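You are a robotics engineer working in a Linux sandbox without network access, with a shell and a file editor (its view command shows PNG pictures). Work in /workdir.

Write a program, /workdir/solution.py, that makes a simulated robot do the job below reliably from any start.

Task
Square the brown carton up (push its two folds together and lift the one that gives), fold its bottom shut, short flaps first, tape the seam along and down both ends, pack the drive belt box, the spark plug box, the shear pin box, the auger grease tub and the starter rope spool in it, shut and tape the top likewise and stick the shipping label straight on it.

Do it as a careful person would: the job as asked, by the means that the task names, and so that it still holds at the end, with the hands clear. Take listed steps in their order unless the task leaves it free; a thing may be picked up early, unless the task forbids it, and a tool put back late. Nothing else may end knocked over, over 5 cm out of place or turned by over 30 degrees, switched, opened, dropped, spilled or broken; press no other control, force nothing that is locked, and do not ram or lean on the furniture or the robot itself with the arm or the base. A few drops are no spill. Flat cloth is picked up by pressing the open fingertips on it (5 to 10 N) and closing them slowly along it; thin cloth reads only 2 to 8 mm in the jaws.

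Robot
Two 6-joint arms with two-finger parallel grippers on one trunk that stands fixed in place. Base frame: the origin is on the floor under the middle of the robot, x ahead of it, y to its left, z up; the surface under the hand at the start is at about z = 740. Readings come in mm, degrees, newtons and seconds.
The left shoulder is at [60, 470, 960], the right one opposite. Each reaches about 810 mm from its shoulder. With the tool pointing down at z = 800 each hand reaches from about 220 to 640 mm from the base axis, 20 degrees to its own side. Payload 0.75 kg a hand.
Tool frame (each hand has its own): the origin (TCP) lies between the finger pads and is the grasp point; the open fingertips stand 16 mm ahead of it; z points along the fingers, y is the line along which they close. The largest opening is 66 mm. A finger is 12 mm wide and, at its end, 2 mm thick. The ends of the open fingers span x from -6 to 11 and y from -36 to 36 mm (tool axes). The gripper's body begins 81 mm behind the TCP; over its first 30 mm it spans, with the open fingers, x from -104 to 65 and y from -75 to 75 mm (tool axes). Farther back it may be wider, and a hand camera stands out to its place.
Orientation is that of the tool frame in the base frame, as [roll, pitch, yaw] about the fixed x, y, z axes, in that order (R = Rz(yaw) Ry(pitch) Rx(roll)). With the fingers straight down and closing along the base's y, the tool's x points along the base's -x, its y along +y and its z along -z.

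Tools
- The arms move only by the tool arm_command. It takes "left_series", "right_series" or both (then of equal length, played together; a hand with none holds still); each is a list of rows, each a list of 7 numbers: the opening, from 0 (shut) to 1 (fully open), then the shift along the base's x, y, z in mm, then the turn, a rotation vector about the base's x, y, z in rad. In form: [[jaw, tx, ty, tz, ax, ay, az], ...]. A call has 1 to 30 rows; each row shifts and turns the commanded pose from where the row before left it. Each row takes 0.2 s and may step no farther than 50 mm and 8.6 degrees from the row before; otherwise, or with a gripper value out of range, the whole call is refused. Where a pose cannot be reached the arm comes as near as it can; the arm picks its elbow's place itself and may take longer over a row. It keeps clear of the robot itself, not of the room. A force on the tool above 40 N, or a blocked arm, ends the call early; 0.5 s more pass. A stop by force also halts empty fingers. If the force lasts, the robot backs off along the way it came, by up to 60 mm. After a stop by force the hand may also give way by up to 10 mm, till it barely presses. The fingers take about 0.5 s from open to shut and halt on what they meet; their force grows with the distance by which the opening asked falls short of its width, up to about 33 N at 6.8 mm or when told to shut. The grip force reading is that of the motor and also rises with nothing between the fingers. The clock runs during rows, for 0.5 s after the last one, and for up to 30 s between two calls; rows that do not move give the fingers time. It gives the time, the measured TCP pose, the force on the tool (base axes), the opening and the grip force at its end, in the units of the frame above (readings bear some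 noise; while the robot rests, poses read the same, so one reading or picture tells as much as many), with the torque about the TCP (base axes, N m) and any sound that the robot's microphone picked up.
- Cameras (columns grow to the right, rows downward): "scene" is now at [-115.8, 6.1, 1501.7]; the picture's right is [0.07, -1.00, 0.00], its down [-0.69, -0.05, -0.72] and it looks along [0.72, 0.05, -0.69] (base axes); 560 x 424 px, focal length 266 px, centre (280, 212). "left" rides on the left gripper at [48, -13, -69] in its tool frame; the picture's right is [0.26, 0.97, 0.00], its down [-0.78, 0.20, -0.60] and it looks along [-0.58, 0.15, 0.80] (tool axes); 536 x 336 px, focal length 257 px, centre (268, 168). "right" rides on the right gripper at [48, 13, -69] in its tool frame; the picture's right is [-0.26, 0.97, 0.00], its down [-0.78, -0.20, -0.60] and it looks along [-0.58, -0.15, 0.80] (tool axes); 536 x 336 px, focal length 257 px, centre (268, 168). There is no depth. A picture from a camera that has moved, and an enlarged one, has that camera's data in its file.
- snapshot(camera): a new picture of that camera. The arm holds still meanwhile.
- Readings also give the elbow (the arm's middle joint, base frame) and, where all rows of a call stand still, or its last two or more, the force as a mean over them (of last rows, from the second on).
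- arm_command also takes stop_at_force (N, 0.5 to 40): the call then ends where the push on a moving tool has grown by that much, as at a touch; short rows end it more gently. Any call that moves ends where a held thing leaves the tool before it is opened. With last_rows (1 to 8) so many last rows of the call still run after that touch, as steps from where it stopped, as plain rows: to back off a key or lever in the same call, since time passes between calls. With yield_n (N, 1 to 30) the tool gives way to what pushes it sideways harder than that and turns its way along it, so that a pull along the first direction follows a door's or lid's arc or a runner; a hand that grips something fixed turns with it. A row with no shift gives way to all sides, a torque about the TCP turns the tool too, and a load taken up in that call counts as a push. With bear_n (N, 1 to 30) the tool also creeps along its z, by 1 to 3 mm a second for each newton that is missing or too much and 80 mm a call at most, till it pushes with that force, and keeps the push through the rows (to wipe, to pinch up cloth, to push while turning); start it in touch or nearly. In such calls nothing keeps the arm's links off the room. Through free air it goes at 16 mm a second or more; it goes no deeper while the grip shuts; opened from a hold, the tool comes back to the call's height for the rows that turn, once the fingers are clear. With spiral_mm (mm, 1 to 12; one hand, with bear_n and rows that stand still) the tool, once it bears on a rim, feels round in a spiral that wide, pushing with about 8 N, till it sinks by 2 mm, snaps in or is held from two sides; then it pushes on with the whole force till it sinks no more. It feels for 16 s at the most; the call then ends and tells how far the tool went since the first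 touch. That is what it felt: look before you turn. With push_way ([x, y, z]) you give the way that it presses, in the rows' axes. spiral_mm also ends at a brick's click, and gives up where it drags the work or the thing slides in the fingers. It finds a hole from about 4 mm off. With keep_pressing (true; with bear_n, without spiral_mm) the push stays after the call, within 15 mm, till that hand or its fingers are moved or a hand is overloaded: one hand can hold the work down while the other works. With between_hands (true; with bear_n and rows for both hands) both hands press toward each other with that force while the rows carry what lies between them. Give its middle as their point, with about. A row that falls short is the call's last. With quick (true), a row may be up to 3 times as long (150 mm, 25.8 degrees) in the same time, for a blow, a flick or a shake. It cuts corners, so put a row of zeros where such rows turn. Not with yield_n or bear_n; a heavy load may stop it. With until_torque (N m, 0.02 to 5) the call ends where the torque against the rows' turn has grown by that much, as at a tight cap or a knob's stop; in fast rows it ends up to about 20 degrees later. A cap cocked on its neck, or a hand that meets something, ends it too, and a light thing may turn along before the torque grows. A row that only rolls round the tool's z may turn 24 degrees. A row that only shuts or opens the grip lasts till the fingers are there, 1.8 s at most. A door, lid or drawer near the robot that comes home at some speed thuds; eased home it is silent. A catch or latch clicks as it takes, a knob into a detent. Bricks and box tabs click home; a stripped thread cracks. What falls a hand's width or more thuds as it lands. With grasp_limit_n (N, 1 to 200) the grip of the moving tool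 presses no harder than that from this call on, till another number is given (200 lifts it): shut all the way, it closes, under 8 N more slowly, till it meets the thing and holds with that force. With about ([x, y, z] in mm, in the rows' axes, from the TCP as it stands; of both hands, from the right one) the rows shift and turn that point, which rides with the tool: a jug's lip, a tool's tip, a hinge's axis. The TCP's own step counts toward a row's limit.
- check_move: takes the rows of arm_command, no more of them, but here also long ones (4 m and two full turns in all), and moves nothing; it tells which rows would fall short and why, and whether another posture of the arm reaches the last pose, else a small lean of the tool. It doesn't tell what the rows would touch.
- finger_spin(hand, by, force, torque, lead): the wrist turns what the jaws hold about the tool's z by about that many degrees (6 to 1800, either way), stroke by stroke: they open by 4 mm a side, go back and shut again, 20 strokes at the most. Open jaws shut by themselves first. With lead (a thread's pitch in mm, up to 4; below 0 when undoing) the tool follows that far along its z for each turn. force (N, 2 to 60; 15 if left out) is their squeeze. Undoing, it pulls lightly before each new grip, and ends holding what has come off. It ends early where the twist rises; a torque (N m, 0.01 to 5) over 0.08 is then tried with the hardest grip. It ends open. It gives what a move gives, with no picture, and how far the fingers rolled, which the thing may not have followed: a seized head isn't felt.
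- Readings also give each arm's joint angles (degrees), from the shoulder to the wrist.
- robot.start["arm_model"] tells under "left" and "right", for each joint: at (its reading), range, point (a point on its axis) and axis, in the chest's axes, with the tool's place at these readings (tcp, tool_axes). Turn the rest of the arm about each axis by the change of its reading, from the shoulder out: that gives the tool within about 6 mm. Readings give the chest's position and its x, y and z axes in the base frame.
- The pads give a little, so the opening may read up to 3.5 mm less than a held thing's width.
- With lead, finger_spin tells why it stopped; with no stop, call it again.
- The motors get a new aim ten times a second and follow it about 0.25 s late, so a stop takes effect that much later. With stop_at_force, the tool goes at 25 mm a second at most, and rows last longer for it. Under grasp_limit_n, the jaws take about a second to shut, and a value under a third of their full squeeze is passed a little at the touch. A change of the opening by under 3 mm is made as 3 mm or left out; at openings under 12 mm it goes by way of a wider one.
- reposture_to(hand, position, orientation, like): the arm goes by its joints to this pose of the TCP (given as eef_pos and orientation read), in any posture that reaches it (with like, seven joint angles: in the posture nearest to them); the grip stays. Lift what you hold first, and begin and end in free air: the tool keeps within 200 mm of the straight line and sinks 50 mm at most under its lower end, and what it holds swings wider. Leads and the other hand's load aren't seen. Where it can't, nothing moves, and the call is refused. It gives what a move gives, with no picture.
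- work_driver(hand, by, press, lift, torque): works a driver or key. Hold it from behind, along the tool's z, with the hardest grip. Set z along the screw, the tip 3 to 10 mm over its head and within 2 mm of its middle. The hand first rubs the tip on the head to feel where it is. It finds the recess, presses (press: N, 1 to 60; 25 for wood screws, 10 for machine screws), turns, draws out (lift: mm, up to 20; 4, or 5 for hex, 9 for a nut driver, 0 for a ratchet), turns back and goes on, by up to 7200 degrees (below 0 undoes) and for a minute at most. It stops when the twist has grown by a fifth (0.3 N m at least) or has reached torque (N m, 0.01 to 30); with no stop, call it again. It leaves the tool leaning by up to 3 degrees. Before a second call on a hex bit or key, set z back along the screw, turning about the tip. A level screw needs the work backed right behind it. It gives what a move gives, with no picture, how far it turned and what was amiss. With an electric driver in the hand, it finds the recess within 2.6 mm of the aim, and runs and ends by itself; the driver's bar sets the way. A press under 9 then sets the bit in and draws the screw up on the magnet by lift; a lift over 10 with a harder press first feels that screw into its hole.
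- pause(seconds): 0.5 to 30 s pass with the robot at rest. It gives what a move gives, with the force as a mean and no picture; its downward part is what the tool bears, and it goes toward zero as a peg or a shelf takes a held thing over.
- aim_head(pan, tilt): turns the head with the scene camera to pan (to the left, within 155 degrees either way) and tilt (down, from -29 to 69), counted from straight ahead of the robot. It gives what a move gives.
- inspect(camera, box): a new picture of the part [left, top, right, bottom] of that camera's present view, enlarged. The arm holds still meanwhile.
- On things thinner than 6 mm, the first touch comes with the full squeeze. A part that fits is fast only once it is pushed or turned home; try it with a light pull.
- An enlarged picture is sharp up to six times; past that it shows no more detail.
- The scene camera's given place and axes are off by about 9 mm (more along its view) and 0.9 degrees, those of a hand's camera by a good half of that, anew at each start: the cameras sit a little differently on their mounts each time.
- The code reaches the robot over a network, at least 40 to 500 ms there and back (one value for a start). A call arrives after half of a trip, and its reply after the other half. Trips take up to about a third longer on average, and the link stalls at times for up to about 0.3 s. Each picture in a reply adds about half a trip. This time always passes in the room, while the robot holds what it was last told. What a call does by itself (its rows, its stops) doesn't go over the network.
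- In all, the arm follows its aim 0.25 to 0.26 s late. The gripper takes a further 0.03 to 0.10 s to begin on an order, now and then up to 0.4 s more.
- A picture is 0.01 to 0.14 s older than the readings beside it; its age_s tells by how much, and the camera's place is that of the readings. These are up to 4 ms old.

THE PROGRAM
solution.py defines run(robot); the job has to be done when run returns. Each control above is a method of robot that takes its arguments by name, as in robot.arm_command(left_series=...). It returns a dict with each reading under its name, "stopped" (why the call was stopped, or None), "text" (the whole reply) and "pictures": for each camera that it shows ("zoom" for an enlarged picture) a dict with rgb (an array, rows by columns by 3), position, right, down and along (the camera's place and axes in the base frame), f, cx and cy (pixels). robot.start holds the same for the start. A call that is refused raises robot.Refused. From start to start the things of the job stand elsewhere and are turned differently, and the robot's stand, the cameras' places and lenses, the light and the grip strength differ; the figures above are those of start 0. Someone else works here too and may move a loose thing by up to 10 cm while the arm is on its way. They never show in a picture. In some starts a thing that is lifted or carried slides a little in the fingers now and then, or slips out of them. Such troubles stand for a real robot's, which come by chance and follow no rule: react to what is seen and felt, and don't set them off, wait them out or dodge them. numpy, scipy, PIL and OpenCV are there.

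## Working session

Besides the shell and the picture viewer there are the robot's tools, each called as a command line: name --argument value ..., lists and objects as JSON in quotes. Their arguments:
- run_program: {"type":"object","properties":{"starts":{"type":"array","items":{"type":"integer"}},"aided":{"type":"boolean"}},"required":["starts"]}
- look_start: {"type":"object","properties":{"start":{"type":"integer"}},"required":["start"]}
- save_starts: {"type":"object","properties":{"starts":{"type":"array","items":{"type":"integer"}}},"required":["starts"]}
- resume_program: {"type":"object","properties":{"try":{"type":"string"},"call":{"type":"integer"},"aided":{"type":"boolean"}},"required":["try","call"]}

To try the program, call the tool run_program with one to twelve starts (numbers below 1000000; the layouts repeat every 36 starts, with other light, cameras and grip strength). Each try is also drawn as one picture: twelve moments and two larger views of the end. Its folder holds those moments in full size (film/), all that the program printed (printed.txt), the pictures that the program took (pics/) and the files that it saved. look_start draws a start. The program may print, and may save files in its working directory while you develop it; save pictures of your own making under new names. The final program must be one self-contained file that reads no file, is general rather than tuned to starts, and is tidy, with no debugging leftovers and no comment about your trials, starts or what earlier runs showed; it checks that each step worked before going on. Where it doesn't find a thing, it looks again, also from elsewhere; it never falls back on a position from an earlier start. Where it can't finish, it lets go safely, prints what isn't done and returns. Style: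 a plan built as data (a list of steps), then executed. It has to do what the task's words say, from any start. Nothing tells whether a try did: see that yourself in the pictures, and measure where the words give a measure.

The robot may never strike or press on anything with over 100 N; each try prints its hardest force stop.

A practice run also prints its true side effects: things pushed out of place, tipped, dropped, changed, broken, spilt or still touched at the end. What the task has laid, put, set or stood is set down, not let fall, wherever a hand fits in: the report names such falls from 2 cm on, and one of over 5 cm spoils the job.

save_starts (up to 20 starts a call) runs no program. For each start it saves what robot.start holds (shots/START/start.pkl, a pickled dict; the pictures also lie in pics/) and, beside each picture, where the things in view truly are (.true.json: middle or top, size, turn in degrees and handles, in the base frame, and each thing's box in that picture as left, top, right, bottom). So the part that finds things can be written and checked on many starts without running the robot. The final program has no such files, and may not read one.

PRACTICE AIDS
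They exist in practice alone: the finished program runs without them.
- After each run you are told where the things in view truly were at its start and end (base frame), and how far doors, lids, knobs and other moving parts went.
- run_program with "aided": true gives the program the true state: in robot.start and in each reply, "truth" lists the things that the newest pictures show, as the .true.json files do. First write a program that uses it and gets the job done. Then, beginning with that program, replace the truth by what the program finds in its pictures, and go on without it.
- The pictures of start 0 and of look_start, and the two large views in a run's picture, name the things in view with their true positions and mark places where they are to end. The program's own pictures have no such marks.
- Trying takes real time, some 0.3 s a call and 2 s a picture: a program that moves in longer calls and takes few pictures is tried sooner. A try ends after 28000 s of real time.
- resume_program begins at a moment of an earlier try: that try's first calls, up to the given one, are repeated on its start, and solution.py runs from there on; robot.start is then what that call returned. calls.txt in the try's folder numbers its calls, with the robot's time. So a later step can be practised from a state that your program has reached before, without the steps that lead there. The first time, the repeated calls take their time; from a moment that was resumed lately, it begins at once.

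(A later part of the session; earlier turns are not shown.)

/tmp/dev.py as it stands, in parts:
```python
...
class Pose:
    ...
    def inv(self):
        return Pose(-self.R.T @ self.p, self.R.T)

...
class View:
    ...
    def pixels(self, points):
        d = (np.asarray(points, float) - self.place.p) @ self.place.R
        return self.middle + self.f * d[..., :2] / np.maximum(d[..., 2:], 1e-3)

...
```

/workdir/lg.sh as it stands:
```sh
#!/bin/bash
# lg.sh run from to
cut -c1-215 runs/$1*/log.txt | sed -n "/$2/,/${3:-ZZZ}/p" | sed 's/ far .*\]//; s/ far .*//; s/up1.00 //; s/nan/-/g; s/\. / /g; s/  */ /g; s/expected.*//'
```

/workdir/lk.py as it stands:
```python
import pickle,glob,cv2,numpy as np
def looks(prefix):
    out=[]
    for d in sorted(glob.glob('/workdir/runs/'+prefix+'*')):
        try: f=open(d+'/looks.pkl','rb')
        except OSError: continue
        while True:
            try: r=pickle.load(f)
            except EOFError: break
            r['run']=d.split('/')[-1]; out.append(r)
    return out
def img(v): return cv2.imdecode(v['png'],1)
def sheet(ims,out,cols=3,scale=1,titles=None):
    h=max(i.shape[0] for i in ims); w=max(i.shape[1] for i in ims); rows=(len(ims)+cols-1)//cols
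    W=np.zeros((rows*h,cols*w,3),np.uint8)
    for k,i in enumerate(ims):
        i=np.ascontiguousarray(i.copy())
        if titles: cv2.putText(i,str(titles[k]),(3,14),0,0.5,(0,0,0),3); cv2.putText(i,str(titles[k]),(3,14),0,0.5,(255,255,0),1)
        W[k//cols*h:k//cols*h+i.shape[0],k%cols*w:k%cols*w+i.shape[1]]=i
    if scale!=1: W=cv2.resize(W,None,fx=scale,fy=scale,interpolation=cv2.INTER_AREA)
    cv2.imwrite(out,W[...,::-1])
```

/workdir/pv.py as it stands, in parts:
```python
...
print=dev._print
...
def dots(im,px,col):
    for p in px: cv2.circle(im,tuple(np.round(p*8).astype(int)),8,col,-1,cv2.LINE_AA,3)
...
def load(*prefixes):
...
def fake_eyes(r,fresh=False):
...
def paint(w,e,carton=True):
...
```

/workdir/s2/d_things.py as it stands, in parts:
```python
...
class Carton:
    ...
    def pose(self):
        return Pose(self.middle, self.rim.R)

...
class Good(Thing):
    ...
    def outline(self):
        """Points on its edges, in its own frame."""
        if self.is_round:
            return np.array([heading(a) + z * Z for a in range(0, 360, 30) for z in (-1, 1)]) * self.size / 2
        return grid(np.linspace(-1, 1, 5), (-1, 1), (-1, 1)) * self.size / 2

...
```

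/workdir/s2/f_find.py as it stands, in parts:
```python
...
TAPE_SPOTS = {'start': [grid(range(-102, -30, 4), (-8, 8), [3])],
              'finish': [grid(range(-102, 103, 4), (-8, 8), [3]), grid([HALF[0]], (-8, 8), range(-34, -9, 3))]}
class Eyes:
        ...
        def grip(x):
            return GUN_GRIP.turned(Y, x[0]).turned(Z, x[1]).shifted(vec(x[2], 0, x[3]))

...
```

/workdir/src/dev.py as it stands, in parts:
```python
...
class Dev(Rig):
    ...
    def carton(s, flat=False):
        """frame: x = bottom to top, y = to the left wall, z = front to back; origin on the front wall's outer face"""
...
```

run_program --starts '[36,45,53,60]' --aided true

```text
start 36: the program ran to its end; ended at 501 s after 256 calls; force stops 1, the hardest at 43 N; side effects: none; picture: runs/084_start36/film.png
truly, at the start (base frame, mm): brown carton middle [420.0, 70.0, 742.0], turned -90.0 degrees; drive belt box middle [434.0, 257.0, 753.0], turned -105.0 degrees; brown carton inside top [375.0, 70.0, 818.0], turned -90.0 degrees; spark plug box middle [329.0, 259.0, 752.0], turned 2.0 degrees; shear pin box middle [340.0, 403.0, 754.0], turned -39.0 degrees; auger grease tub middle [611.0, 201.0, 758.0], turned -91.0 degrees; starter rope spool middle [482.0, 389.0, 755.0], turned 95.0 degrees; shipping label middle [565.0, -275.0, 815.0], turned -90.0 degrees; brown carton back bottom flap middle [331.0, -80.0, 751.0], turned to 0.0 degrees (shut 90.0, open 0.0); brown carton left wall middle [420.0, 105.0, 748.0], turned to 2.0 degrees (shut 90.0, open 0.0); brown carton front bottom flap middle [331.0, 70.0, 742.0], turned to 0.0 degrees (shut 90.0, open 0.0); brown carton left bottom flap middle [335.0, 105.0, 748.0], turned to 0.0 degrees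 (shut 90.0, open 0.0); brown carton back wall middle [420.0, -80.0, 751.0], turned to 178.0 degrees (shut 90.0, open 0.0); brown carton left top flap middle [505.0, 105.0, 748.0], turned to 0.0 degrees (shut 90.0, open 0.0); brown carton front top flap middle [509.0, 70.0, 742.0], turned to 0.0 degrees (shut 90.0, open 0.0); brown carton back top flap middle [509.0, -80.0, 751.0], turned to 0.0 degrees (shut 90.0, open 0.0)
truly, at the end (base frame, mm): drive belt box middle [583.0, 547.0, 753.0], turned 9.0 degrees; brown carton inside top [340.0, 99.0, 911.0], turned 133.0 degrees; spark plug box middle [418.0, 543.0, 752.0], turned 11.0 degrees; shear pin box middle [340.0, 403.0, 754.0], turned -39.0 degrees; auger grease tub middle [301.0, 546.0, 758.0], turned 166.0 degrees; starter rope spool middle [482.0, 389.0, 755.0], turned 95.0 degrees; shipping label middle [565.0, -275.0, 815.0], turned -90.0 degrees; red tape gun middle [433.0, -411.0, 769.0], turned 15.0 degrees; brown carton right bottom flap middle [287.0, 154.0, 913.0], turned to 90.3 degrees (shut 90.0, open 0.0); brown carton right wall middle [262.0, 183.0, 866.0], turned to 87.5 degrees (shut 90.0, open 0.0); brown carton front bottom flap middle [368.0, 125.0, 917.0], turned to 90.3 degrees (shut 90.0, open 0.0); brown carton right top flap middle [262.0, 183.0, 782.0], turned to -0.0 degrees (shut 90.0, open 0.0); brown carton back bottom flap middle [308.0, 77.0, 917.0], turned to 90.3 degrees (shut 90.0, open 0.0); label feeder middle [591.0, -275.0, 777.0], turned -90.0 degrees; brown carton front top flap middle [396.0, 151.0, 778.0], turned to 0.5 degrees (shut 90.0, open 0.0); brown carton left bottom flap middle [389.0, 49.0, 913.0], turned to 90.1 degrees (shut 90.0, open 0.0)
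truly, parts that move: brown carton back bottom flap turns from 90 (shut) to 0 (open) degrees: 0 at the start, -39.7 to 90.4 on the way, 90.3 at the end; brown carton left wall turns from 90 (shut) to 0 (open) degrees: 2 at the start, 2 to 135 on the way, 87.5 at the end; brown carton front bottom flap turns from 90 (shut) to 0 (open) degrees: 0 at the start, -41.5 to 90.3 on the way, 90.3 at the end; brown carton left bottom flap turns from 90 (shut) to 0 (open) degrees: 0 at the start, 0 to 144.3 on the way, 90.1 at the end; brown carton back wall turns from 90 (shut) to 0 (open) degrees: 178 at the start, 45 to 178 on the way, 92.5 at the end; brown carton left top flap turns from 90 (shut) to 0 (open) degrees: 0 at the start, 0 to 0 on the way, 0 at the end; brown carton front top flap turns from 90 (shut) to 0 (open) degrees: 0 at the start, -1.1 to 1.4 on the way, 0.5 at the end; brown carton back top flap turns from 90 (shut) to 0 (open) degrees: 0 at the start, -0.8 to 0.4 on the way, 0.1 at the end
Trouble as I tape the bottom from one end: the tape has not taken all along.
Trouble as I tape the bottom from one end: the right hand cannot reach [ 447.    8. 1157.].
Trouble as I tape the bottom from one end: a move ended early: stopped in row 4 (left hand): the force on the tool passed its limit at 43 N (the readings are from after the stop); the commanded pose is now the measured one.
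NOT DONE tape the bottom from one end

start 45: the program ran to its end; ended at 1066 s after 576 calls; force stops 0; side effects: none; picture: runs/084_start45/film.png
truly, at the start (base frame, mm): brown carton middle [362.0, 107.0, 742.0], turned -109.0 degrees; drive belt box middle [449.0, 456.0, 753.0], turned 131.0 degrees; brown carton inside top [320.0, 122.0, 818.0], turned -109.0 degrees; spark plug box middle [406.0, 284.0, 752.0], turned -138.0 degrees; shear pin box middle [547.0, 233.0, 754.0], turned 103.0 degrees; auger grease tub middle [247.0, 317.0, 758.0], turned 63.0 degrees; starter rope spool middle [513.0, 335.0, 755.0], turned 124.0 degrees; shipping label middle [584.0, -224.0, 815.0], turned -113.0 degrees; brown carton back wall middle [313.0, -35.0, 751.0], turned to 178.0 degrees (shut 90.0, open 0.0); brown carton back bottom flap middle [229.0, -5.0, 751.0], turned to 0.0 degrees (shut 90.0, open 0.0); brown carton back top flap middle [396.0, -64.0, 751.0], turned to 0.0 degrees (shut 90.0, open 0.0); brown carton front bottom flap middle [278.0, 136.0, 742.0], turned to 0.0 degrees (shut 90.0, open 0.0); brown carton left wall middle [374.0, 140.0, 748.0], turned to 2.0 degrees (shut 90.0, open 0.0); brown carton left bottom flap middle [293.0, 168.0, 748.0], turned to 0.0 degrees (shut 90.0, open 0.0); brown carton front top flap middle [446.0, 78.0, 742.0], turned to 0.0 degrees (shut 90.0, open 0.0); brown carton left top flap middle [454.0, 112.0, 748.0], turned to 0.0 degrees (shut 90.0, open 0.0)
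truly, at the end (base frame, mm): brown carton middle [300.0, -27.0, 792.0], turned 127.0 degrees; starter rope spool middle [289.0, 60.0, 762.0], turned 82.0 degrees; shipping label middle [584.0, -224.0, 815.0], turned -113.0 degrees; red tape gun middle [450.0, -406.0, 769.0], turned -4.0 degrees; brown carton right top flap middle [317.0, 81.0, 839.0], turned to 90.0 degrees (shut 90.0, open 0.0); label feeder middle [608.0, -234.0, 777.0], turned -113.0 degrees; brown carton right wall middle [292.0, 111.0, 792.0], turned to 87.5 degrees (shut 90.0, open 0.0); brown carton back top flap middle [388.0, 47.0, 843.0], turned to 90.3 degrees (shut 90.0, open 0.0)
truly, parts that move: brown carton back wall turns from 90 (shut) to 0 (open) degrees: 178 at the start, 45 to 178 on the way, 92.5 at the end; brown carton back bottom flap turns from 90 (shut) to 0 (open) degrees: 0 at the start, -37.8 to 90.4 on the way, 90 at the end; brown carton back top flap turns from 90 (shut) to 0 (open) degrees: 0 at the start, -37 to 90.3 on the way, 90.3 at the end; brown carton front bottom flap turns from 90 (shut) to 0 (open) degrees: 0 at the start, -39 to 90.4 on the way, 90 at the end; brown carton left wall turns from 90 (shut) to 0 (open) degrees: 2 at the start, 2 to 135 on the way, 87.5 at the end; brown carton left bottom flap turns from 90 (shut) to 0 (open) degrees: 0 at the start, 0 to 142.5 on the way, 89.7 at the end; brown carton front top flap turns from 90 (shut) to 0 (open) degrees: 0 at the start, -36.3 to 90.3 on the way, 90.2 at the end; brown carton left top flap turns from 90 (shut) to 0 (open) degrees: 0 at the start, 0 to 143.2 on the way, 90 at the end
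Trouble as I fold the short bottom flaps in: the carton seems to have been moved.
Trouble as I pack the spark plug box: the spark plug box seems to have been moved.
Trouble as I take the label: the hands cannot get there.
Trouble as I take the label: the hands cannot get there.
Trouble as I take the label: the hands cannot get there.
NOT DONE take the label

start 53: the program ran to its end; ended at 1162 s after 600 calls; force stops 0; side effects: none; picture: runs/084_start53/film.png
truly, at the start (base frame, mm): brown carton middle [366.0, -19.0, 742.0], turned -83.0 degrees; drive belt box middle [622.0, 79.0, 753.0], turned -84.0 degrees; brown carton inside top [322.0, -25.0, 818.0], turned -83.0 degrees; spark plug box middle [289.0, 264.0, 752.0], turned -65.0 degrees; shear pin box middle [369.0, 203.0, 754.0], turned -173.0 degrees; auger grease tub middle [590.0, 252.0, 758.0], turned 149.0 degrees; starter rope spool middle [393.0, 343.0, 755.0], turned -142.0 degrees; shipping label middle [653.0, -327.0, 815.0], turned -82.0 degrees; brown carton back wall middle [386.0, -167.0, 751.0], turned to 178.0 degrees (shut 90.0, open 0.0); brown carton left wall middle [362.0, 16.0, 748.0], turned to 2.0 degrees (shut 90.0, open 0.0); brown carton back bottom flap middle [298.0, -179.0, 751.0], turned to 0.0 degrees (shut 90.0, open 0.0); brown carton front bottom flap middle [278.0, -30.0, 742.0], turned to 0.0 degrees (shut 90.0, open 0.0); brown carton left bottom flap middle [278.0, 5.0, 748.0], turned to 0.0 degrees (shut 90.0, open 0.0); brown carton back top flap middle [474.0, -156.0, 751.0], turned to 0.0 degrees (shut 90.0, open 0.0); brown carton front top flap middle [454.0, -7.0, 742.0], turned to 0.0 degrees (shut 90.0, open 0.0);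 brown carton left top flap middle [446.0, 27.0, 748.0], turned to 0.0 degrees (shut 90.0, open 0.0)
truly, at the end (base frame, mm): brown carton middle [299.0, -35.0, 792.0], turned 129.0 degrees; starter rope spool middle [289.0, 53.0, 762.0], turned -175.0 degrees; shipping label middle [333.0, -2.0, 845.0], turned 32.0 degrees; red tape gun middle [437.0, -366.0, 769.0], turned 0.0 degrees; brown carton right top flap middle [313.0, 72.0, 839.0], turned to 89.9 degrees (shut 90.0, open 0.0); brown carton right wall middle [289.0, 102.0, 792.0], turned to 88.6 degrees (shut 90.0, open 0.0); label feeder middle [680.0, -323.0, 777.0], turned -82.0 degrees
truly, parts that move: brown carton back wall turns from 90 (shut) to 0 (open) degrees: 178 at the start, 45 to 178 on the way, 91.4 at the end; brown carton left wall turns from 90 (shut) to 0 (open) degrees: 2 at the start, 2 to 135 on the way, 88.6 at the end; brown carton back bottom flap turns from 90 (shut) to 0 (open) degrees: 0 at the start, -39.8 to 90.4 on the way, 90 at the end; brown carton front bottom flap turns from 90 (shut) to 0 (open) degrees: 0 at the start, -44.1 to 90.4 on the way, 90 at the end; brown carton left bottom flap turns from 90 (shut) to 0 (open) degrees: 0 at the start, 0 to 145.3 on the way, 89.7 at the end; brown carton back top flap turns from 90 (shut) to 0 (open) degrees: 0 at the start, -43.9 to 90.3 on the way, 90.2 at the end; brown carton front top flap turns from 90 (shut) to 0 (open) degrees: 0 at the start, -39.9 to 90.3 on the way, 90.1 at the end; brown carton left top flap turns from 90 (shut) to 0 (open) degrees: 0 at the start, 0 to 141.7 on the way, 89.9 at the end
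ALL DONE

start 60: the program ran to its end; ended at 1104 s after 560 calls; force stops 0; side effects: none; picture: runs/084_start60/film.png
truly, at the start (base frame, mm): drive belt box middle [509.0, 263.0, 753.0], turned -109.0 degrees; brown carton inside top [454.0, 3.0, 818.0], turned -157.0 degrees; spark plug box middle [426.0, 397.0, 752.0], turned -84.0 degrees; shear pin box middle [379.0, 196.0, 754.0], turned -34.0 degrees; auger grease tub middle [291.0, 352.0, 758.0], turned 169.0 degrees; starter rope spool middle [234.0, 183.0, 755.0], turned 106.0 degrees; shipping label middle [515.0, -275.0, 815.0], turned -90.0 degrees; brown carton back wall middle [332.0, -96.0, 751.0], turned to 178.0 degrees (shut 90.0, open 0.0); brown carton back bottom flap middle [298.0, -14.0, 751.0], turned to 0.0 degrees (shut 90.0, open 0.0); brown carton back top flap middle [366.0, -178.0, 751.0], turned to 0.0 degrees (shut 90.0, open 0.0); brown carton front bottom flap middle [437.0, 43.0, 742.0], turned to 0.0 degrees (shut 90.0, open 0.0); brown carton left wall middle [503.0, -25.0, 748.0], turned to 2.0 degrees (shut 90.0, open 0.0); brown carton left bottom flap middle [471.0, 53.0, 748.0], turned to 0.0 degrees (shut 90.0, open 0.0); brown carton front top flap middle [505.0, -121.0, 742.0], turned to 0.0 degrees (shut 90.0, open 0.0); brown carton left top flap middle [536.0, -104.0, 748.0], turned to 0.0 degrees (shut 90.0, open 0.0); label feeder middle [541.0, -275.0, 777.0], turned -90.0 degrees
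truly, at the end (base frame, mm): brown carton middle [354.0, -138.0, 792.0], turned 152.0 degrees; starter rope spool middle [313.0, -69.0, 762.0], turned 95.0 degrees; shipping label middle [401.0, -44.0, 845.0], turned -119.0 degrees; red tape gun middle [379.0, -410.0, 769.0], turned 15.0 degrees; label feeder middle [541.0, -275.0, 777.0], turned -90.0 degrees; brown carton front top flap middle [372.0, -105.0, 843.0], turned to 90.1 degrees (shut 90.0, open 0.0); brown carton left top flap middle [454.0, -106.0, 839.0], turned to 90.0 degrees (shut 90.0, open 0.0); brown carton left wall middle [488.0, -123.0, 792.0], turned to 88.7 degrees (shut 90.0, open 0.0)
truly, parts that move: brown carton back wall turns from 90 (shut) to 0 (open) degrees: 178 at the start, 45 to 178 on the way, 91.3 at the end; brown carton back bottom flap turns from 90 (shut) to 0 (open) degrees: 0 at the start, -41.9 to 90.3 on the way, 90 at the end; brown carton back top flap turns from 90 (shut) to 0 (open) degrees: 0 at the start, -36.6 to 90.3 on the way, 90.3 at the end; brown carton front bottom flap turns from 90 (shut) to 0 (open) degrees: 0 at the start, -44.9 to 90.4 on the way, 90 at the end; brown carton left wall turns from 90 (shut) to 0 (open) degrees: 2 at the start, 2 to 135 on the way, 88.7 at the end; brown carton left bottom flap turns from 90 (shut) to 0 (open) degrees: 0 at the start, 0 to 143.2 on the way, 89.7 at the end; brown carton front top flap turns from 90 (shut) to 0 (open) degrees: 0 at the start, -38.4 to 90.3 on the way, 90.1 at the end; brown carton left top flap turns from 90 (shut) to 0 (open) degrees: 0 at the start, 0 to 145.6 on the way, 90 at the end
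ALL DONE
```

```bash
cd /workdir; ./lg.sh 084_start36 "== 0" "== 3" | grep -v '^ #'; ./lg.sh 084_start36 "take the tape gun" | cut -c1-200
```

```text
== 0 calibrate the arms and cameras #0 t0 real 0
 calibrate #37 19.3s [array([ 0.6, 0.6, -0.8, -1.4, -1.1, -0.8]), array([ 1.2, 0.4, -0.4, -4.5, -0.5, 4.7])] [ 3.7 -5.8 10.8 0.4 -0.6 0.7] wood [array([537., 9., 20.], dtype=float32), array([532., 13., 
== 1 look over the bench #37 t66 real 93
 find_carton #40 2.8s q 0.56 425 -7 746 m90 t2 up0.00 fl [0 0 0 0.] | 
 find #43 0.1s q 0.94 0.89 -1.00 drive belt box 440 255 753 74 err 6 -2 0 -1 
 find #43 0.1s q 0.76 0.77 -1.00 spark plug box 336 258 752 3 err 7 -1 0 1 
 find #43 0.0s q 0.91 -1.00 -1.00 shear pin box 347 403 754 139 err 7 0 0 -2 
 find #43 0.1s q 0.87 0.87 0.96 auger grease tub 485 -422 758 0 err -126 -623 0 0 
 find #43 0.1s q 0.89 -1.00 -1.00 starter rope spool 485 386 755 0 err 3 -3 0 0 
 find #43 0.4s q -0.32 -0.33 0.92 tape gun 576 -443 769 11 err 4 -2 0 1 
 find #43 0.4s q 0.10 0.83 1.01 label 568 -279 815 0 err 3 -4 0 0 
 find_everything #43 4.3s leaflet 703 29 740 0 true [789.0, 35.0, 873.0]
== 2 make room for the carton #43 t66 real 106
 check_place #46 0.1s Good spark plug box 336 258 752 3 err 7 -1 0 1 
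 find #61 0.1s q 0.95 0.89 -1.00 drive belt box 441 255 753 74 err 7 -2 0 -1 
 find #61 0.0s q 0.85 -1.00 -1.00 spark plug box 425 542 752 11 err 7 -1 0 0 
 find #61 0.0s q 0.91 -1.00 -1.00 shear pin box 346 403 754 140 err 6 0 0 -2 
 find #61 0.1s q 0.87 0.87 -1.00 auger grease tub 613 198 758 0 err 2 -3 0 0 
 find #61 0.1s q 0.89 -1.00 -1.00 starter rope spool 485 386 755 0 err 3 -3 0 0 
 find #61 0.4s q -0.32 -0.32 0.87 tape gun 576 -437 769 12 err 4 4 0 2 
 find #61 0.5s q 0.10 0.83 1.01 label 568 -279 815 0 err 3 -4 0 0 
 check_place #63 0.1s Good drive belt box 441 255 753 74 err 7 -2 0 -1 
 find #78 0.1s q 0.95 -1.00 -1.00 drive belt box 591 546 753 9 err 8 -1 0 0 
 find #78 0.0s q 0.85 -1.00 -1.00 spark plug box 425 542 752 11 err 7 -1 0 0 
 find #78 0.0s q 0.91 -1.00 -1.00 shear pin box 346 403 754 140 err 6 0 0 -2 
 find #78 0.1s q 0.87 0.87 -1.00 auger grease tub 613 198 758 0 err 2 -3 0 0 
 find #78 0.1s q 0.89 -1.00 -1.00 starter rope spool 485 386 755 0 err 3 -3 0 0 
 find #78 0.5s q -0.33 -0.33 0.92 tape gun 575 -443 769 11 err 3 -2 0 1 
 find #78 0.5s q 0.10 0.84 1.01 label 568 -279 815 0 err 3 -4 0 0 
 check_place #80 0.1s Good auger grease tub 613 198 758 0 err 2 -3 0 0 
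 find #94 0.0s q 0.95 -1.00 -1.00 drive belt box 590 546 753 9 err 7 -1 0 0 
 find #94 0.0s q 0.85 -1.00 -1.00 spark plug box 425 542 752 11 err 7 -1 0 0 
 find #94 0.0s q 0.91 -1.00 -1.00 shear pin box 346 402 754 140 err 6 -1 0 -1 
 find #94 0.0s q 0.63 -1.00 -1.00 auger grease tub 307 545 758 0 err 6 -1 0 0 
 find #94 0.1s q 0.89 -1.00 -1.00 starter rope spool 485 386 755 0 err 3 -3 0 0 
 find #94 0.3s q -0.48 -1.00 0.92 tape gun 575 -443 769 11 err 3 -2 0 1 
 find #94 0.4s q 0.10 0.84 1.01 label 568 -279 815 0 err 3 -4 0 0 
== 3 draw the flat carton into reach #94 t151 real 206
== 12 take the tape gun #178 t357 real 552
 find #179 0.3s q 0.94 tape gun 576 -443 769 11 err 4 -2 0 1 
 #180 |r 377 -449 834 e 0 -1 1 F 2 0 2 w50 || 345 97 917 m134 t87 fl [- 50 89 51.] 
 check_place #181 0.1s Gun tape gun 576 -443 769 11 err 4 -2 0 1 
 #182 |r 376 -448 753 e -1 0 0 F 2 -1 2 w50 
 #183 |r 376 -448 752 e 0 0 -1 F 3 -1 6 w22 
 #184 |r 446 -430 989 e 3 0 0 F 0 0 -8 w22 
 #185 |r 354 -444 1025 e -2 0 1 F 5 1 -2 w22 
 find_gun_in_hand #186 0.2s [-201.8 33.5 -8.7] droop 44 roller err 6 -1 1
== 13 tape the bottom from one end #186 t377 real 590
 #187 |l 316 131 988 e -3 3 -14 F -2 3 0 w66 || 345 97 917 m134 t87 fl [- 50 89 51.] 
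 #188 |l 321 124 1008 e 2 -4 7 F 0 0 -2 w66 
 #189 |l 319 127 1003 e 0 0 1 F 2 -3 1 w66 
 check_place #190 0.2s Carton 
 #191 |l 319 124 927 e 0 -4 8 F -1 1 12 w64 || 344 96 917 m134 t87 fl [90 87 90 88.] 
 #192 |l 320 125 925 e 0 1 -2 F 3 -4 30 w65 || 344 96 917 m134 t87 fl [90 90 90 90.] 
 #193 |r 601 -134 1033 e 1 0 0 F -10 -2 -5 w22 
 find_gun_in_hand #194 0.1s [-203.6 33.5 -9 ] droop 47 roller err 11 2 0
 #195 |r 602 -134 1034 e 1 0 0 F -12 -3 -5 w22 || 344 96 917 m134 t87 fl [- 90 90 90.] 
 #196 |r 587 -121 961 e 0 -1 0 F 2 0 -2 w22 
 #197 |r 572 -105 960 e -4 4 0 F 15 -3 -4 w23 || 344 96 917 m134 t88 fl [- 90 90 90.] rip
 #198 |r 569 -99 1000 e -8 11 -1 F 5 -2 -8 w23 
 #199 |r 569 -99 1044 e 2 0 0 F 0 -1 -8 w23 || 344 96 917 m134 t87 fl [- 90 90 90.] 
 #200 |r 529 -60 1088 e -1 1 2 F 0 0 -7 w22 
 #201 |r 522 -52 1065 e -3 4 -10 F 2 0 5 w22 || 344 96 917 m134 t88 fl [- 90 90 90.] snap, rip
 #202 |r 473 -4 1088 e -5 3 -7 F 0 -1 -3 w22 rip, rip, rip
 #203 |r 434 40 1101 e -3 3 -6 F -5 -8 0 w22 rip, rip
 #204 |r 454 20 1137 e 0 2 2 F -7 -7 -10 w22 
 #205 |r 510 -42 1144 e 0 -2 -1 F -10 -6 -10 w22 snap
 #206 |r 357 -441 1024 e 0 3 0 F 6 1 -3 w22 || 344 97 917 m134 t87 fl [- 90 90 90.] 
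 #207 |l 318 130 995 e -1 3 -7 F 0 0 -2 w66 || 341 101 917 m134 t88 fl [- 90 90 90.] 
 #208 |l 360 444 1028 e 4 0 3 F 4 0 1 w66 || 341 101 917 m134 t88 fl [- 90 90 90.] 
 find_carton #209 1.0s q 0.61 347 99 916 m134 t88 fl [90 88 90 88.] | 
 tape_lies #210 0.0s False
PRINT Trouble as I tape the bottom from one end: the tape has not taken all along.
 find_carton #211 0.8s q 0.62 347 99 916 m134 t88 fl [90 83 90 86.] | 
 find #214 0.0s q 0.95 -1.00 -1.00 drive belt box 590 545 753 9 err 7 -2 0 0 
 find #214 0.0s q 0.85 -1.00 -1.00 spark plug box 425 542 752 12 err 7 -1 0 1 
 find #214 0.0s q 0.90 -1.00 -1.00 shear pin box 347 403 754 139 err 7 0 0 -2 
 find #214 0.1s q 0.63 -1.00 -1.00 auger grease tub 307 545 758 0 err 6 -1 0 0 
 find #214 0.1s q 0.89 -1.00 -1.00 starter rope spool 485 386 755 0 err 3 -3 0 0 
 find #214 0.4s q 0.10 0.84 1.01 label 568 -279 815 0 err 3 -4 0 0 
 #215 |l 312 135 991 e -4 3 -11 F -1 2 0 w66 || 341 101 917 m134 t88 fl [- 90 90 90.] 
 #216 |l 317 128 1007 e 2 -4 6 F 0 0 -4 w66 
 #217 |l 315 135 1001 e 0 2 -1 F 2 -4 1 w66 
 check_place #218 0.2s Carton 
 #219 |l 315 131 925 e 0 -1 6 F -2 2 12 w66 || 342 99 917 m134 t88 fl [90 90 90 90.] 
 #220 |l 315 131 925 e 0 0 0 F 2 1 32 w66 
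 #221 |r 597 -133 1033 e 1 -1 -1 F -11 -4 -5 w22 
 find_gun_in_hand #222 0.1s [-215.2 33.5 -7.9] droop 56 roller err 6 -2 2
 #223 |r 600 -139 1040 e 1 0 0 F -11 -3 -7 w22 || 342 98 917 m134 t88 fl [- 90 90 90.] 
 #224 |r 584 -125 966 e -2 0 0 F 3 -1 -2 w22 
 #225 |r 572 -110 968 e -3 5 2 F 16 -2 -4 w22 rip
 #226 |r 570 -108 1004 e -5 7 -2 F 3 -5 -8 w23 rip
 #227 |r 567 -105 1054 e 2 -1 3 F 8 3 -4 w23 
 #228 |r 526 -64 1094 e -1 0 0 F 2 1 -5 w22 
 #229 |r 520 -55 1074 e -2 4 -10 F 7 4 5 w22 rip
 #230 |r 474 -4 1095 e -1 5 -9 F -4 -5 1 w22 rip, rip, rip
 #231 |r 430 40 1108 e -2 4 -8 F -6 -9 -3 w22 || 342 99 917 m134 t88 fl [- 90 90 90.] rip, rip
PRINT Trouble as I tape the bottom from one end: the right hand cannot reach [ 447 8 1157.].
 #232 |l 299 149 1004 e 0 1 -5 F 0 0 -3 w66 || 338 103 917 m133 t88 fl [- 90 90 90.] 
 #233 |r 361 -449 1031 e 5 -5 7 F 6 1 -2 w22 |l 357 443 1027 e 1 -1 3 F 1 0 -2 w66 || 338 103 917 m133 t88 fl [- 90 90 90.] snap
 find_carton #234 0.9s q 0.61 343 100 916 m132 t88 fl [90 83 90 85.] | 
 find #237 0.1s q 0.95 -1.00 -1.00 drive belt box 590 545 753 9 err 7 -2 0 0 
 find #237 0.0s q 0.85 -1.00 -1.00 spark plug box 425 542 752 11 err 7 -1 0 0 
 find #237 0.0s q 0.90 -1.00 -1.00 shear pin box 347 403 754 140 err 7 0 0 -2 
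 find #237 0.1s q 0.63 -1.00 -1.00 auger grease tub 307 545 758 0 err 6 -1 0 0 
 find #237 0.1s q 0.90 -1.00 -1.00 starter rope spool 485 386 755 0 err 3 -3 0 0 
 find #237 0.5s q 0.10 0.84 1.01 label 568 -279 815 0 err 3 -4 0 0 
 #238 |l 312 138 994 e -1 5 -7 F 0 2 1 w66 || 337 103 917 m133 t88 fl [- 90 90 90.] 
 #239 |l 314 130 1005 e 2 -4 4 F 0 0 -3 w66 
 #240 |l 311 134 1002 e -1 0 0 F 2 -3 0 w66 
 check_place #241 0.2s Carton 
 #242 |l 312 132 925 e 0 -2 6 F -2 2 12 w66 || 338 101 917 m133 t88 fl [90 90 90 90.] 
 !! clock: 474.2 stopped in row 4 (left hand): the force on the tool passed its limit at 43 N (the readings are from after the stop); the commanded pose is now the measured one
 #243 |l 312 132 925 e 0 0 0 F 0 1 5 w66 
PRINT Trouble as I tape the bottom from one end: a move ended early: stopped in row 4 (left hand): the force on the tool passed its limit at 43 N (the readings are from after the stop); the commanded 
 #244 |l 296 150 1008 e 0 1 -1 F 0 0 -4 w66 
 #245 |l 357 442 1025 e 1 -2 1 F 0 0 -2 w66 || 338 102 917 m133 t88 fl [90 90 - 90.] 
 find_carton #246 0.9s q 0.61 343 99 916 m132 t88 fl [90 83 90 85.] | 
 find #249 0.1s q 0.95 -1.00 -1.00 drive belt box 590 545 753 9 err 7 -2 0 0 
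 find #249 0.0s q 0.85 -1.00 -1.00 spark plug box 425 542 752 11 err 7 -1 0 0 
 find #249 0.0s q 0.91 -1.00 -1.00 shear pin box 347 402 754 139 err 7 -1 0 -2 
 find #249 0.1s q 0.63 -1.00 -1.00 auger grease tub 307 545 758 0 err 6 -1 0 0 
 find #249 0.1s q 0.89 -1.00 -1.00 starter rope spool 485 386 755 0 err 3 -3 0 0 
 find #249 0.5s q 0.10 0.84 1.01 label 568 -279 815 0 err 3 -4 0 0 
PRINT NOT DONE tape the bottom from one end
 #250 |r 459 -424 983 e 4 2 -5 F -7 -1 -6 w22 || 338 101 917 m133 t88 fl [- 90 90 90.] 
 #251 |r 389 -446 821 e 1 -1 3 F 0 0 3 w22 
 #252 |r 376 -449 752 e -1 -1 -1 F 0 -2 9 w22 
 #253 |r 374 -449 749 e -2 0 -3 F -2 0 1 w50 
 #254 |r 378 -444 865 e 1 4 2 F -1 0 -4 w50 
 #255 |r 357 -445 1023 e 0 -1 -1 F 0 0 -4 w50 
 find #256 0.2s q 0.96 tape gun 586 -428 769 15 err 3 -5 0 0 
end #256 t501 real 862
```

View /workdir/runs/084_start36/film.png

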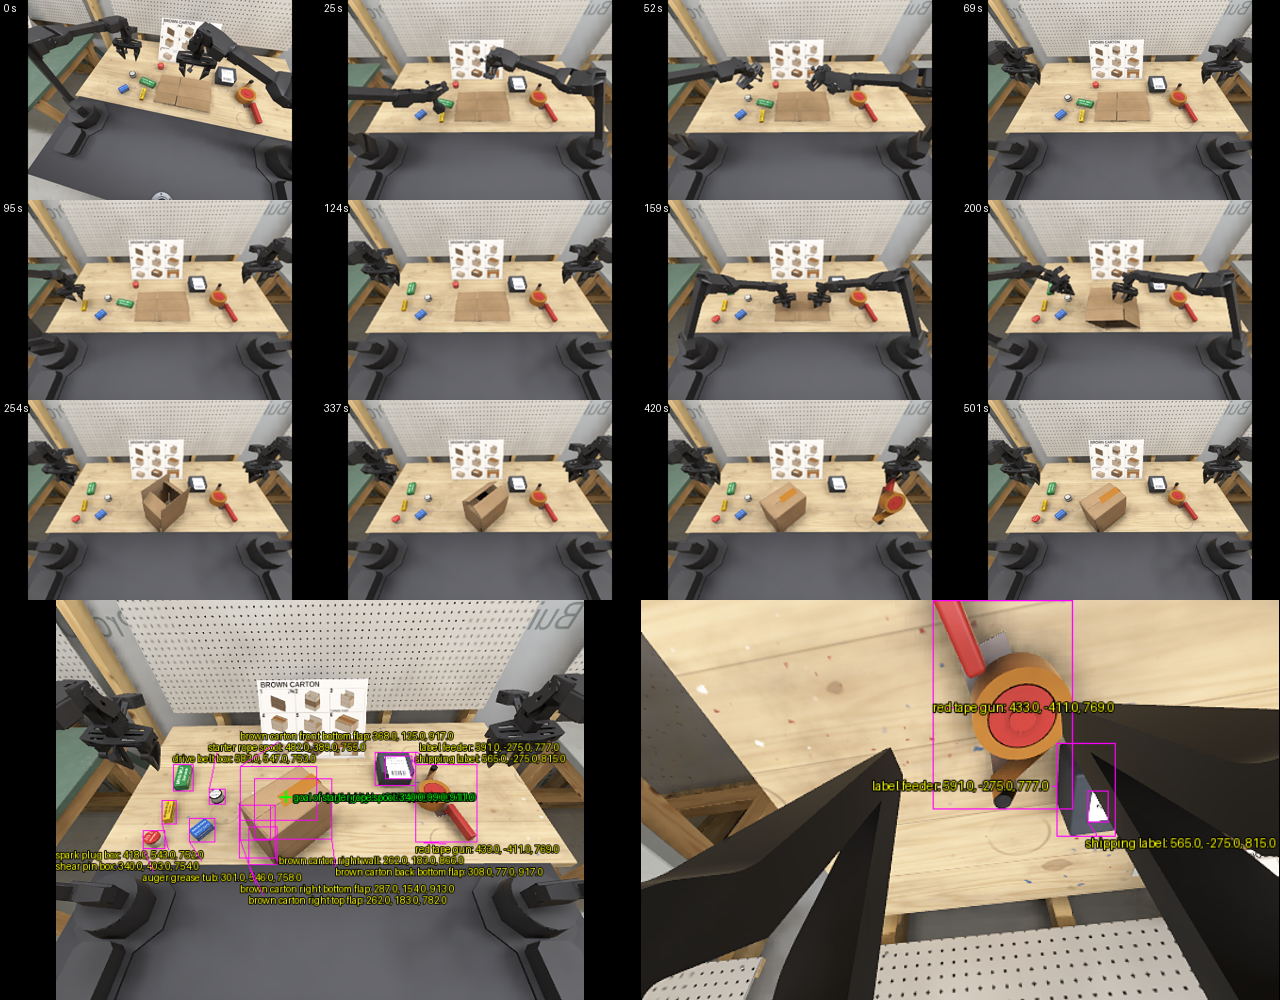

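```bash
cd /workdir; cat > sh.py <<'EOF'
# sh.py run kind[,kind] [tag part] : contact sheet of recorded looks
from pv import *
L=[r for r in load(*sys.argv[1].split(',')) if r['kind'] in sys.argv[2].split(',') and (len(sys.argv)<4 or sys.argv[3] in r['tag']) and r['views']]
ims=[];tit=[]
for r in L:
    r2=dict(r,before=r['after']); e=fake_eyes(r2); w=e.V[-1]
    im=paint(w,e,r['kind'] in('find_carton','check_place')) if not os.environ.get('RAW') else w.rgb.copy()
    if r['kind']=='tape_lies':
        im=w.rgb.copy()
        for spots in TAPE_SPOTS[r['args'][0]]: dots(im,w.pixels(e.carton.rim@spots),(0,0,255))
    if r['kind']=='find_gun_in_hand':
        for pts,_ in e.gun.parts: cv2.polylines(im,[np.int32(w.outline(e.rig.pose('right')@e.gun.grip.inv()@pts))],True,(0,255,0),1)
    ims.append(im); tit.append(f"{r['run']} #{r['views'][-1]['n']} {r['tag'][:18]} {r['result'] if isinstance(r['result'],(bool,np.bool_,str)) else ''}")
n=len(ims); cols=int(os.environ.get('C',3 if n<=9 else 4 if n<=16 else 5)); sheet(ims[:30],'/tmp/a.png',cols,min(1,3/cols),tit); print(n)
EOF
python3 sh.py 084 tape_lies; for s in 45 53 60; do ./lg.sh 084_start$s "take the tape gun" | grep -E "^==|gun_in_hand|rip|snap|tape_lies" | grep -B1 -A14 "== .* tape the" | grep -v '^--' | sed 's/||.*\]//' | awk '/^==/{printf "\n%s\n",$0;next} /gun_in/{printf "%s\n",$0;next}{sub(/\|r [0-9-]+ [0-9-]+ [0-9-]+ /,"");sub(/w2[0-9]/,"");printf "%s;",$0}' | grep -A2 "tape the"; done
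```

```text
13
== 13 tape the bottom from one end #222 t390 real 645
 find_gun_in_hand #231 0.1s [-207 33.5 -9.4] droop 53 roller err -2 -2 -1
 #234 e -6 4 -1 F 14 -2 -4  rip; #235 e -7 9 -1 F 3 -3 -8  rip; #238 e -3 3 -10 F 1 -1 5  rip; #239 e -3 2 -8 F -3 -5 1  rip, rip; #240 e -2 2 -7 F -1 -3 3  rip, rip, rip; #242 e 0 -3 0 F -9 -5 -10  snap; tape_lies #247 0.0s True;
--
== 15 tape the bottom to the other end #255 t450 real 778
 find_gun_in_hand #262 0.1s [-208.9 33.5 -8.7] droop 56 roller err -2 -5 0
 #265 e 0 1 0 F 5 0 14  rip; #266 e -2 1 0 F 6 6 7  rip, rip; #267 e 1 2 -1 F 0 -1 4  rip, rip; #268 e 0 2 -4 F 1 -8 -2  rip, rip; #272 e 16 -4 3 F -7 14 -3  rip; #273 e 18 -5 4 F -6 5 -1  rip; #274 e 18 -5 2 F -7 6 -1  rip; #277 e 3 -2 -1 F -1 1 -7  snap; tape_lies #283 0.0s True;
--
== 29 tape the top from one end #485 t905 real 1567
 find_gun_in_hand #493 0.2s [-205.5 33.5 -9.4] droop 52 roller err -3 -2 -1
 #496 e -5 8 -2 F 16 -1 -6   rip; #497 e -7 11 0 F 10 0 -6  rip; #500 e -3 3 -12 F 9 4 4  rip; #501 e -3 3 -8 F 0 -1 -1  rip, rip; #502 e -4 4 -8 F -3 -6 3  rip, rip; #504 e -2 0 1 F -8 -5 -8  snap; tape_lies #509 0.0s True;
--
== 31 tape the top to the other end #518 t965 real 1679
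 find_gun_in_hand #524 0.2s [-208.1 33.5 -9 ] droop 56 roller err -1 -2 -1
 #527 e -2 1 -2 F 1 -2 12  rip; #528 e -5 0 -2 F 5 5 6  rip, rip; #529 e -1 2 -3 F -1 -6 0  rip, rip; #530 e -1 2 -5 F 1 -8 0  rip, rip; #534 e 15 -6 -3 F -7 12 -5  rip; #535 e 20 -9 -6 F -5 0 -2  rip; #536 e 20 -9 -5 F -6 5 -1  snap, rip; #539 e 1 1 -1 F 0 0 -8  snap; tape_lies #545 0.0s True;
== 13 tape the bottom from one end #217 t402 real 669
 find_gun_in_hand #225 0.1s [-205.5 33.5 -9.4] droop 53 roller err -2 3 -3
 #228 e -1 1 5 F 14 -3 -3  rip; #229 e -2 7 2 F 5 -4 -7   rip; #230 e 1 1 6 F 1 0 -7   rip; #232 e -3 3 -14 F 8 4 5   rip; #233 e -3 5 -9 F -6 -6 -2  rip; #234 e -2 4 -7 F -3 -8 -2   rip, rip, rip; #236 e 0 -1 -1 F -9 -5 -9  snap; tape_lies #241 0.0s True;
--
== 15 tape the bottom to the other end #250 t465 real 806
 find_gun_in_hand #257 0.2s [-207.4 33.5 -9.4] droop 53 roller err -1 4 -2
 #260 e 1 1 -2 F 3 1 12   rip; #261 e -1 -1 -1 F 4 4 6  rip, rip; #262 e 1 1 -3 F 0 -5 1  rip, rip; #263 e 1 1 -5 F 0 -7 -1   rip, rip; #267 e 16 -5 3 F -6 10 -5   rip; #268 e 17 -5 3 F -8 5 -1  rip; #269 e 17 -6 1 F -7 5 -2  rip; #272 e 0 0 1 F 0 0 -7  snap; tape_lies #278 0.0s True;
--
== 29 tape the top from one end #476 t925 real 1592
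 find_gun_in_hand #484 0.1s [-205.5 33.5 -8.7] droop 51 roller err -6 3 0
 #487 e -3 4 2 F 12 -3 -6  rip; #488 e -7 12 8 F 3 -2 -5   rip; #491 e -3 2 -14 F 3 -1 5  rip; #492 e -4 1 -11 F 1 0 -4  rip; #493 e -2 2 -9 F -4 -6 -1  rip; #495 e 0 -1 1 F -7 -4 -6  snap; tape_lies #500 0.0s True;
--
== 31 tape the top to the other end #509 t987 real 1703
 find_gun_in_hand #518 0.1s [-205.5 33.5 -9 ] droop 52 roller err -1 4 -2
 #521 e -2 2 -4 F 5 2 13  rip; #522 e -4 -1 -4 F 5 4 4  rip, rip; #523 e -1 3 -4 F -1 -3 0  rip, rip; #524 e -5 1 -6 F 2 -6 0  rip, rip; #528 e 17 -6 -2 F -7 12 -5  rip; #529 e 17 -7 -4 F -9 4 -1  rip; #530 e 17 -8 -4 F -9 4 -2  rip, snap, rip; #533 e 0 0 2 F -1 0 -7  snap; tape_lies #539 0.0s True;
== 13 tape the bottom from one end #196 t376 real 616
 find_gun_in_hand #207 0.1s [-205.5 33.5 -9 ] droop 53 roller err 2 3 0
 #210 e -3 5 3 F 14 -2 -6  rip; #211 e -6 9 2 F 4 -3 -8  rip; #214 e -3 3 -13 F 5 2 6  rip; #215 e -3 3 -7 F -5 -5 -4  rip, rip; #216 e -2 4 -7 F -5 -8 0  rip, rip, rip; #218 e 1 -2 -1 F -9 -6 -10  snap; tape_lies #223 0.0s True;
--
== 15 tape the bottom to the other end #232 t441 real 762
 find_gun_in_hand #239 0.1s [-206.2 33.5 -9.4] droop 56 roller err 4 3 -1
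 #242 e -1 0 1 F 0 -2 11  rip; #243 e -1 0 2 F 6 5 8  rip, rip, rip; #244 e -1 0 0 F -2 -2 7  rip, rip; #245 e 1 3 -4 F 0 -6 0  rip, rip; #249 e 14 -4 4 F -7 12 -3  rip; #250 e 16 -5 1 F -8 4 -2  rip; #254 e 0 2 0 F 1 1 -7  snap; tape_lies #260 0.0s True;
--
== 29 tape the top from one end #451 t901 real 1552
 find_gun_in_hand #461 0.2s [-207.4 33.5 -7.9] droop 54 roller err 3 1 -5
 #464 e -3 4 1 F 14 -4 -6  rip; #465 e -4 8 1 F 8 -2 -7  rip; #468 e -4 2 -8 F 2 -1 5  rip; #469 e -3 4 -5 F 2 -1 -3  rip, rip; #470 e -3 3 -5 F -5 -7 0  rip, rip; #472 e 2 -1 -2 F -8 -4 -6  snap; tape_lies #477 0.0s True;
--
== 31 tape the top to the other end #484 t963 real 1662
 find_gun_in_hand #493 0.2s [-207.8 33.5 -7.9] droop 56 roller err -1 3 2
 #496 e -1 0 -2 F 6 1 12   rip; #497 e -2 -1 -1 F 4 3 3   rip, rip, rip; #498 e 0 2 -3 F -1 -5 0  rip, rip; #499 e -1 3 -6 F 0 -6 0  rip, rip; #503 e 13 -6 -1 F -7 11 -4  rip; #504 e 15 -8 -3 F -8 4 -3  rip; #505 e 16 -8 -4 F -9 5 -2  snap, rip; #508 e 1 1 3 F -1 1 -7  snap; tape_lies #514 0.0s True;
```

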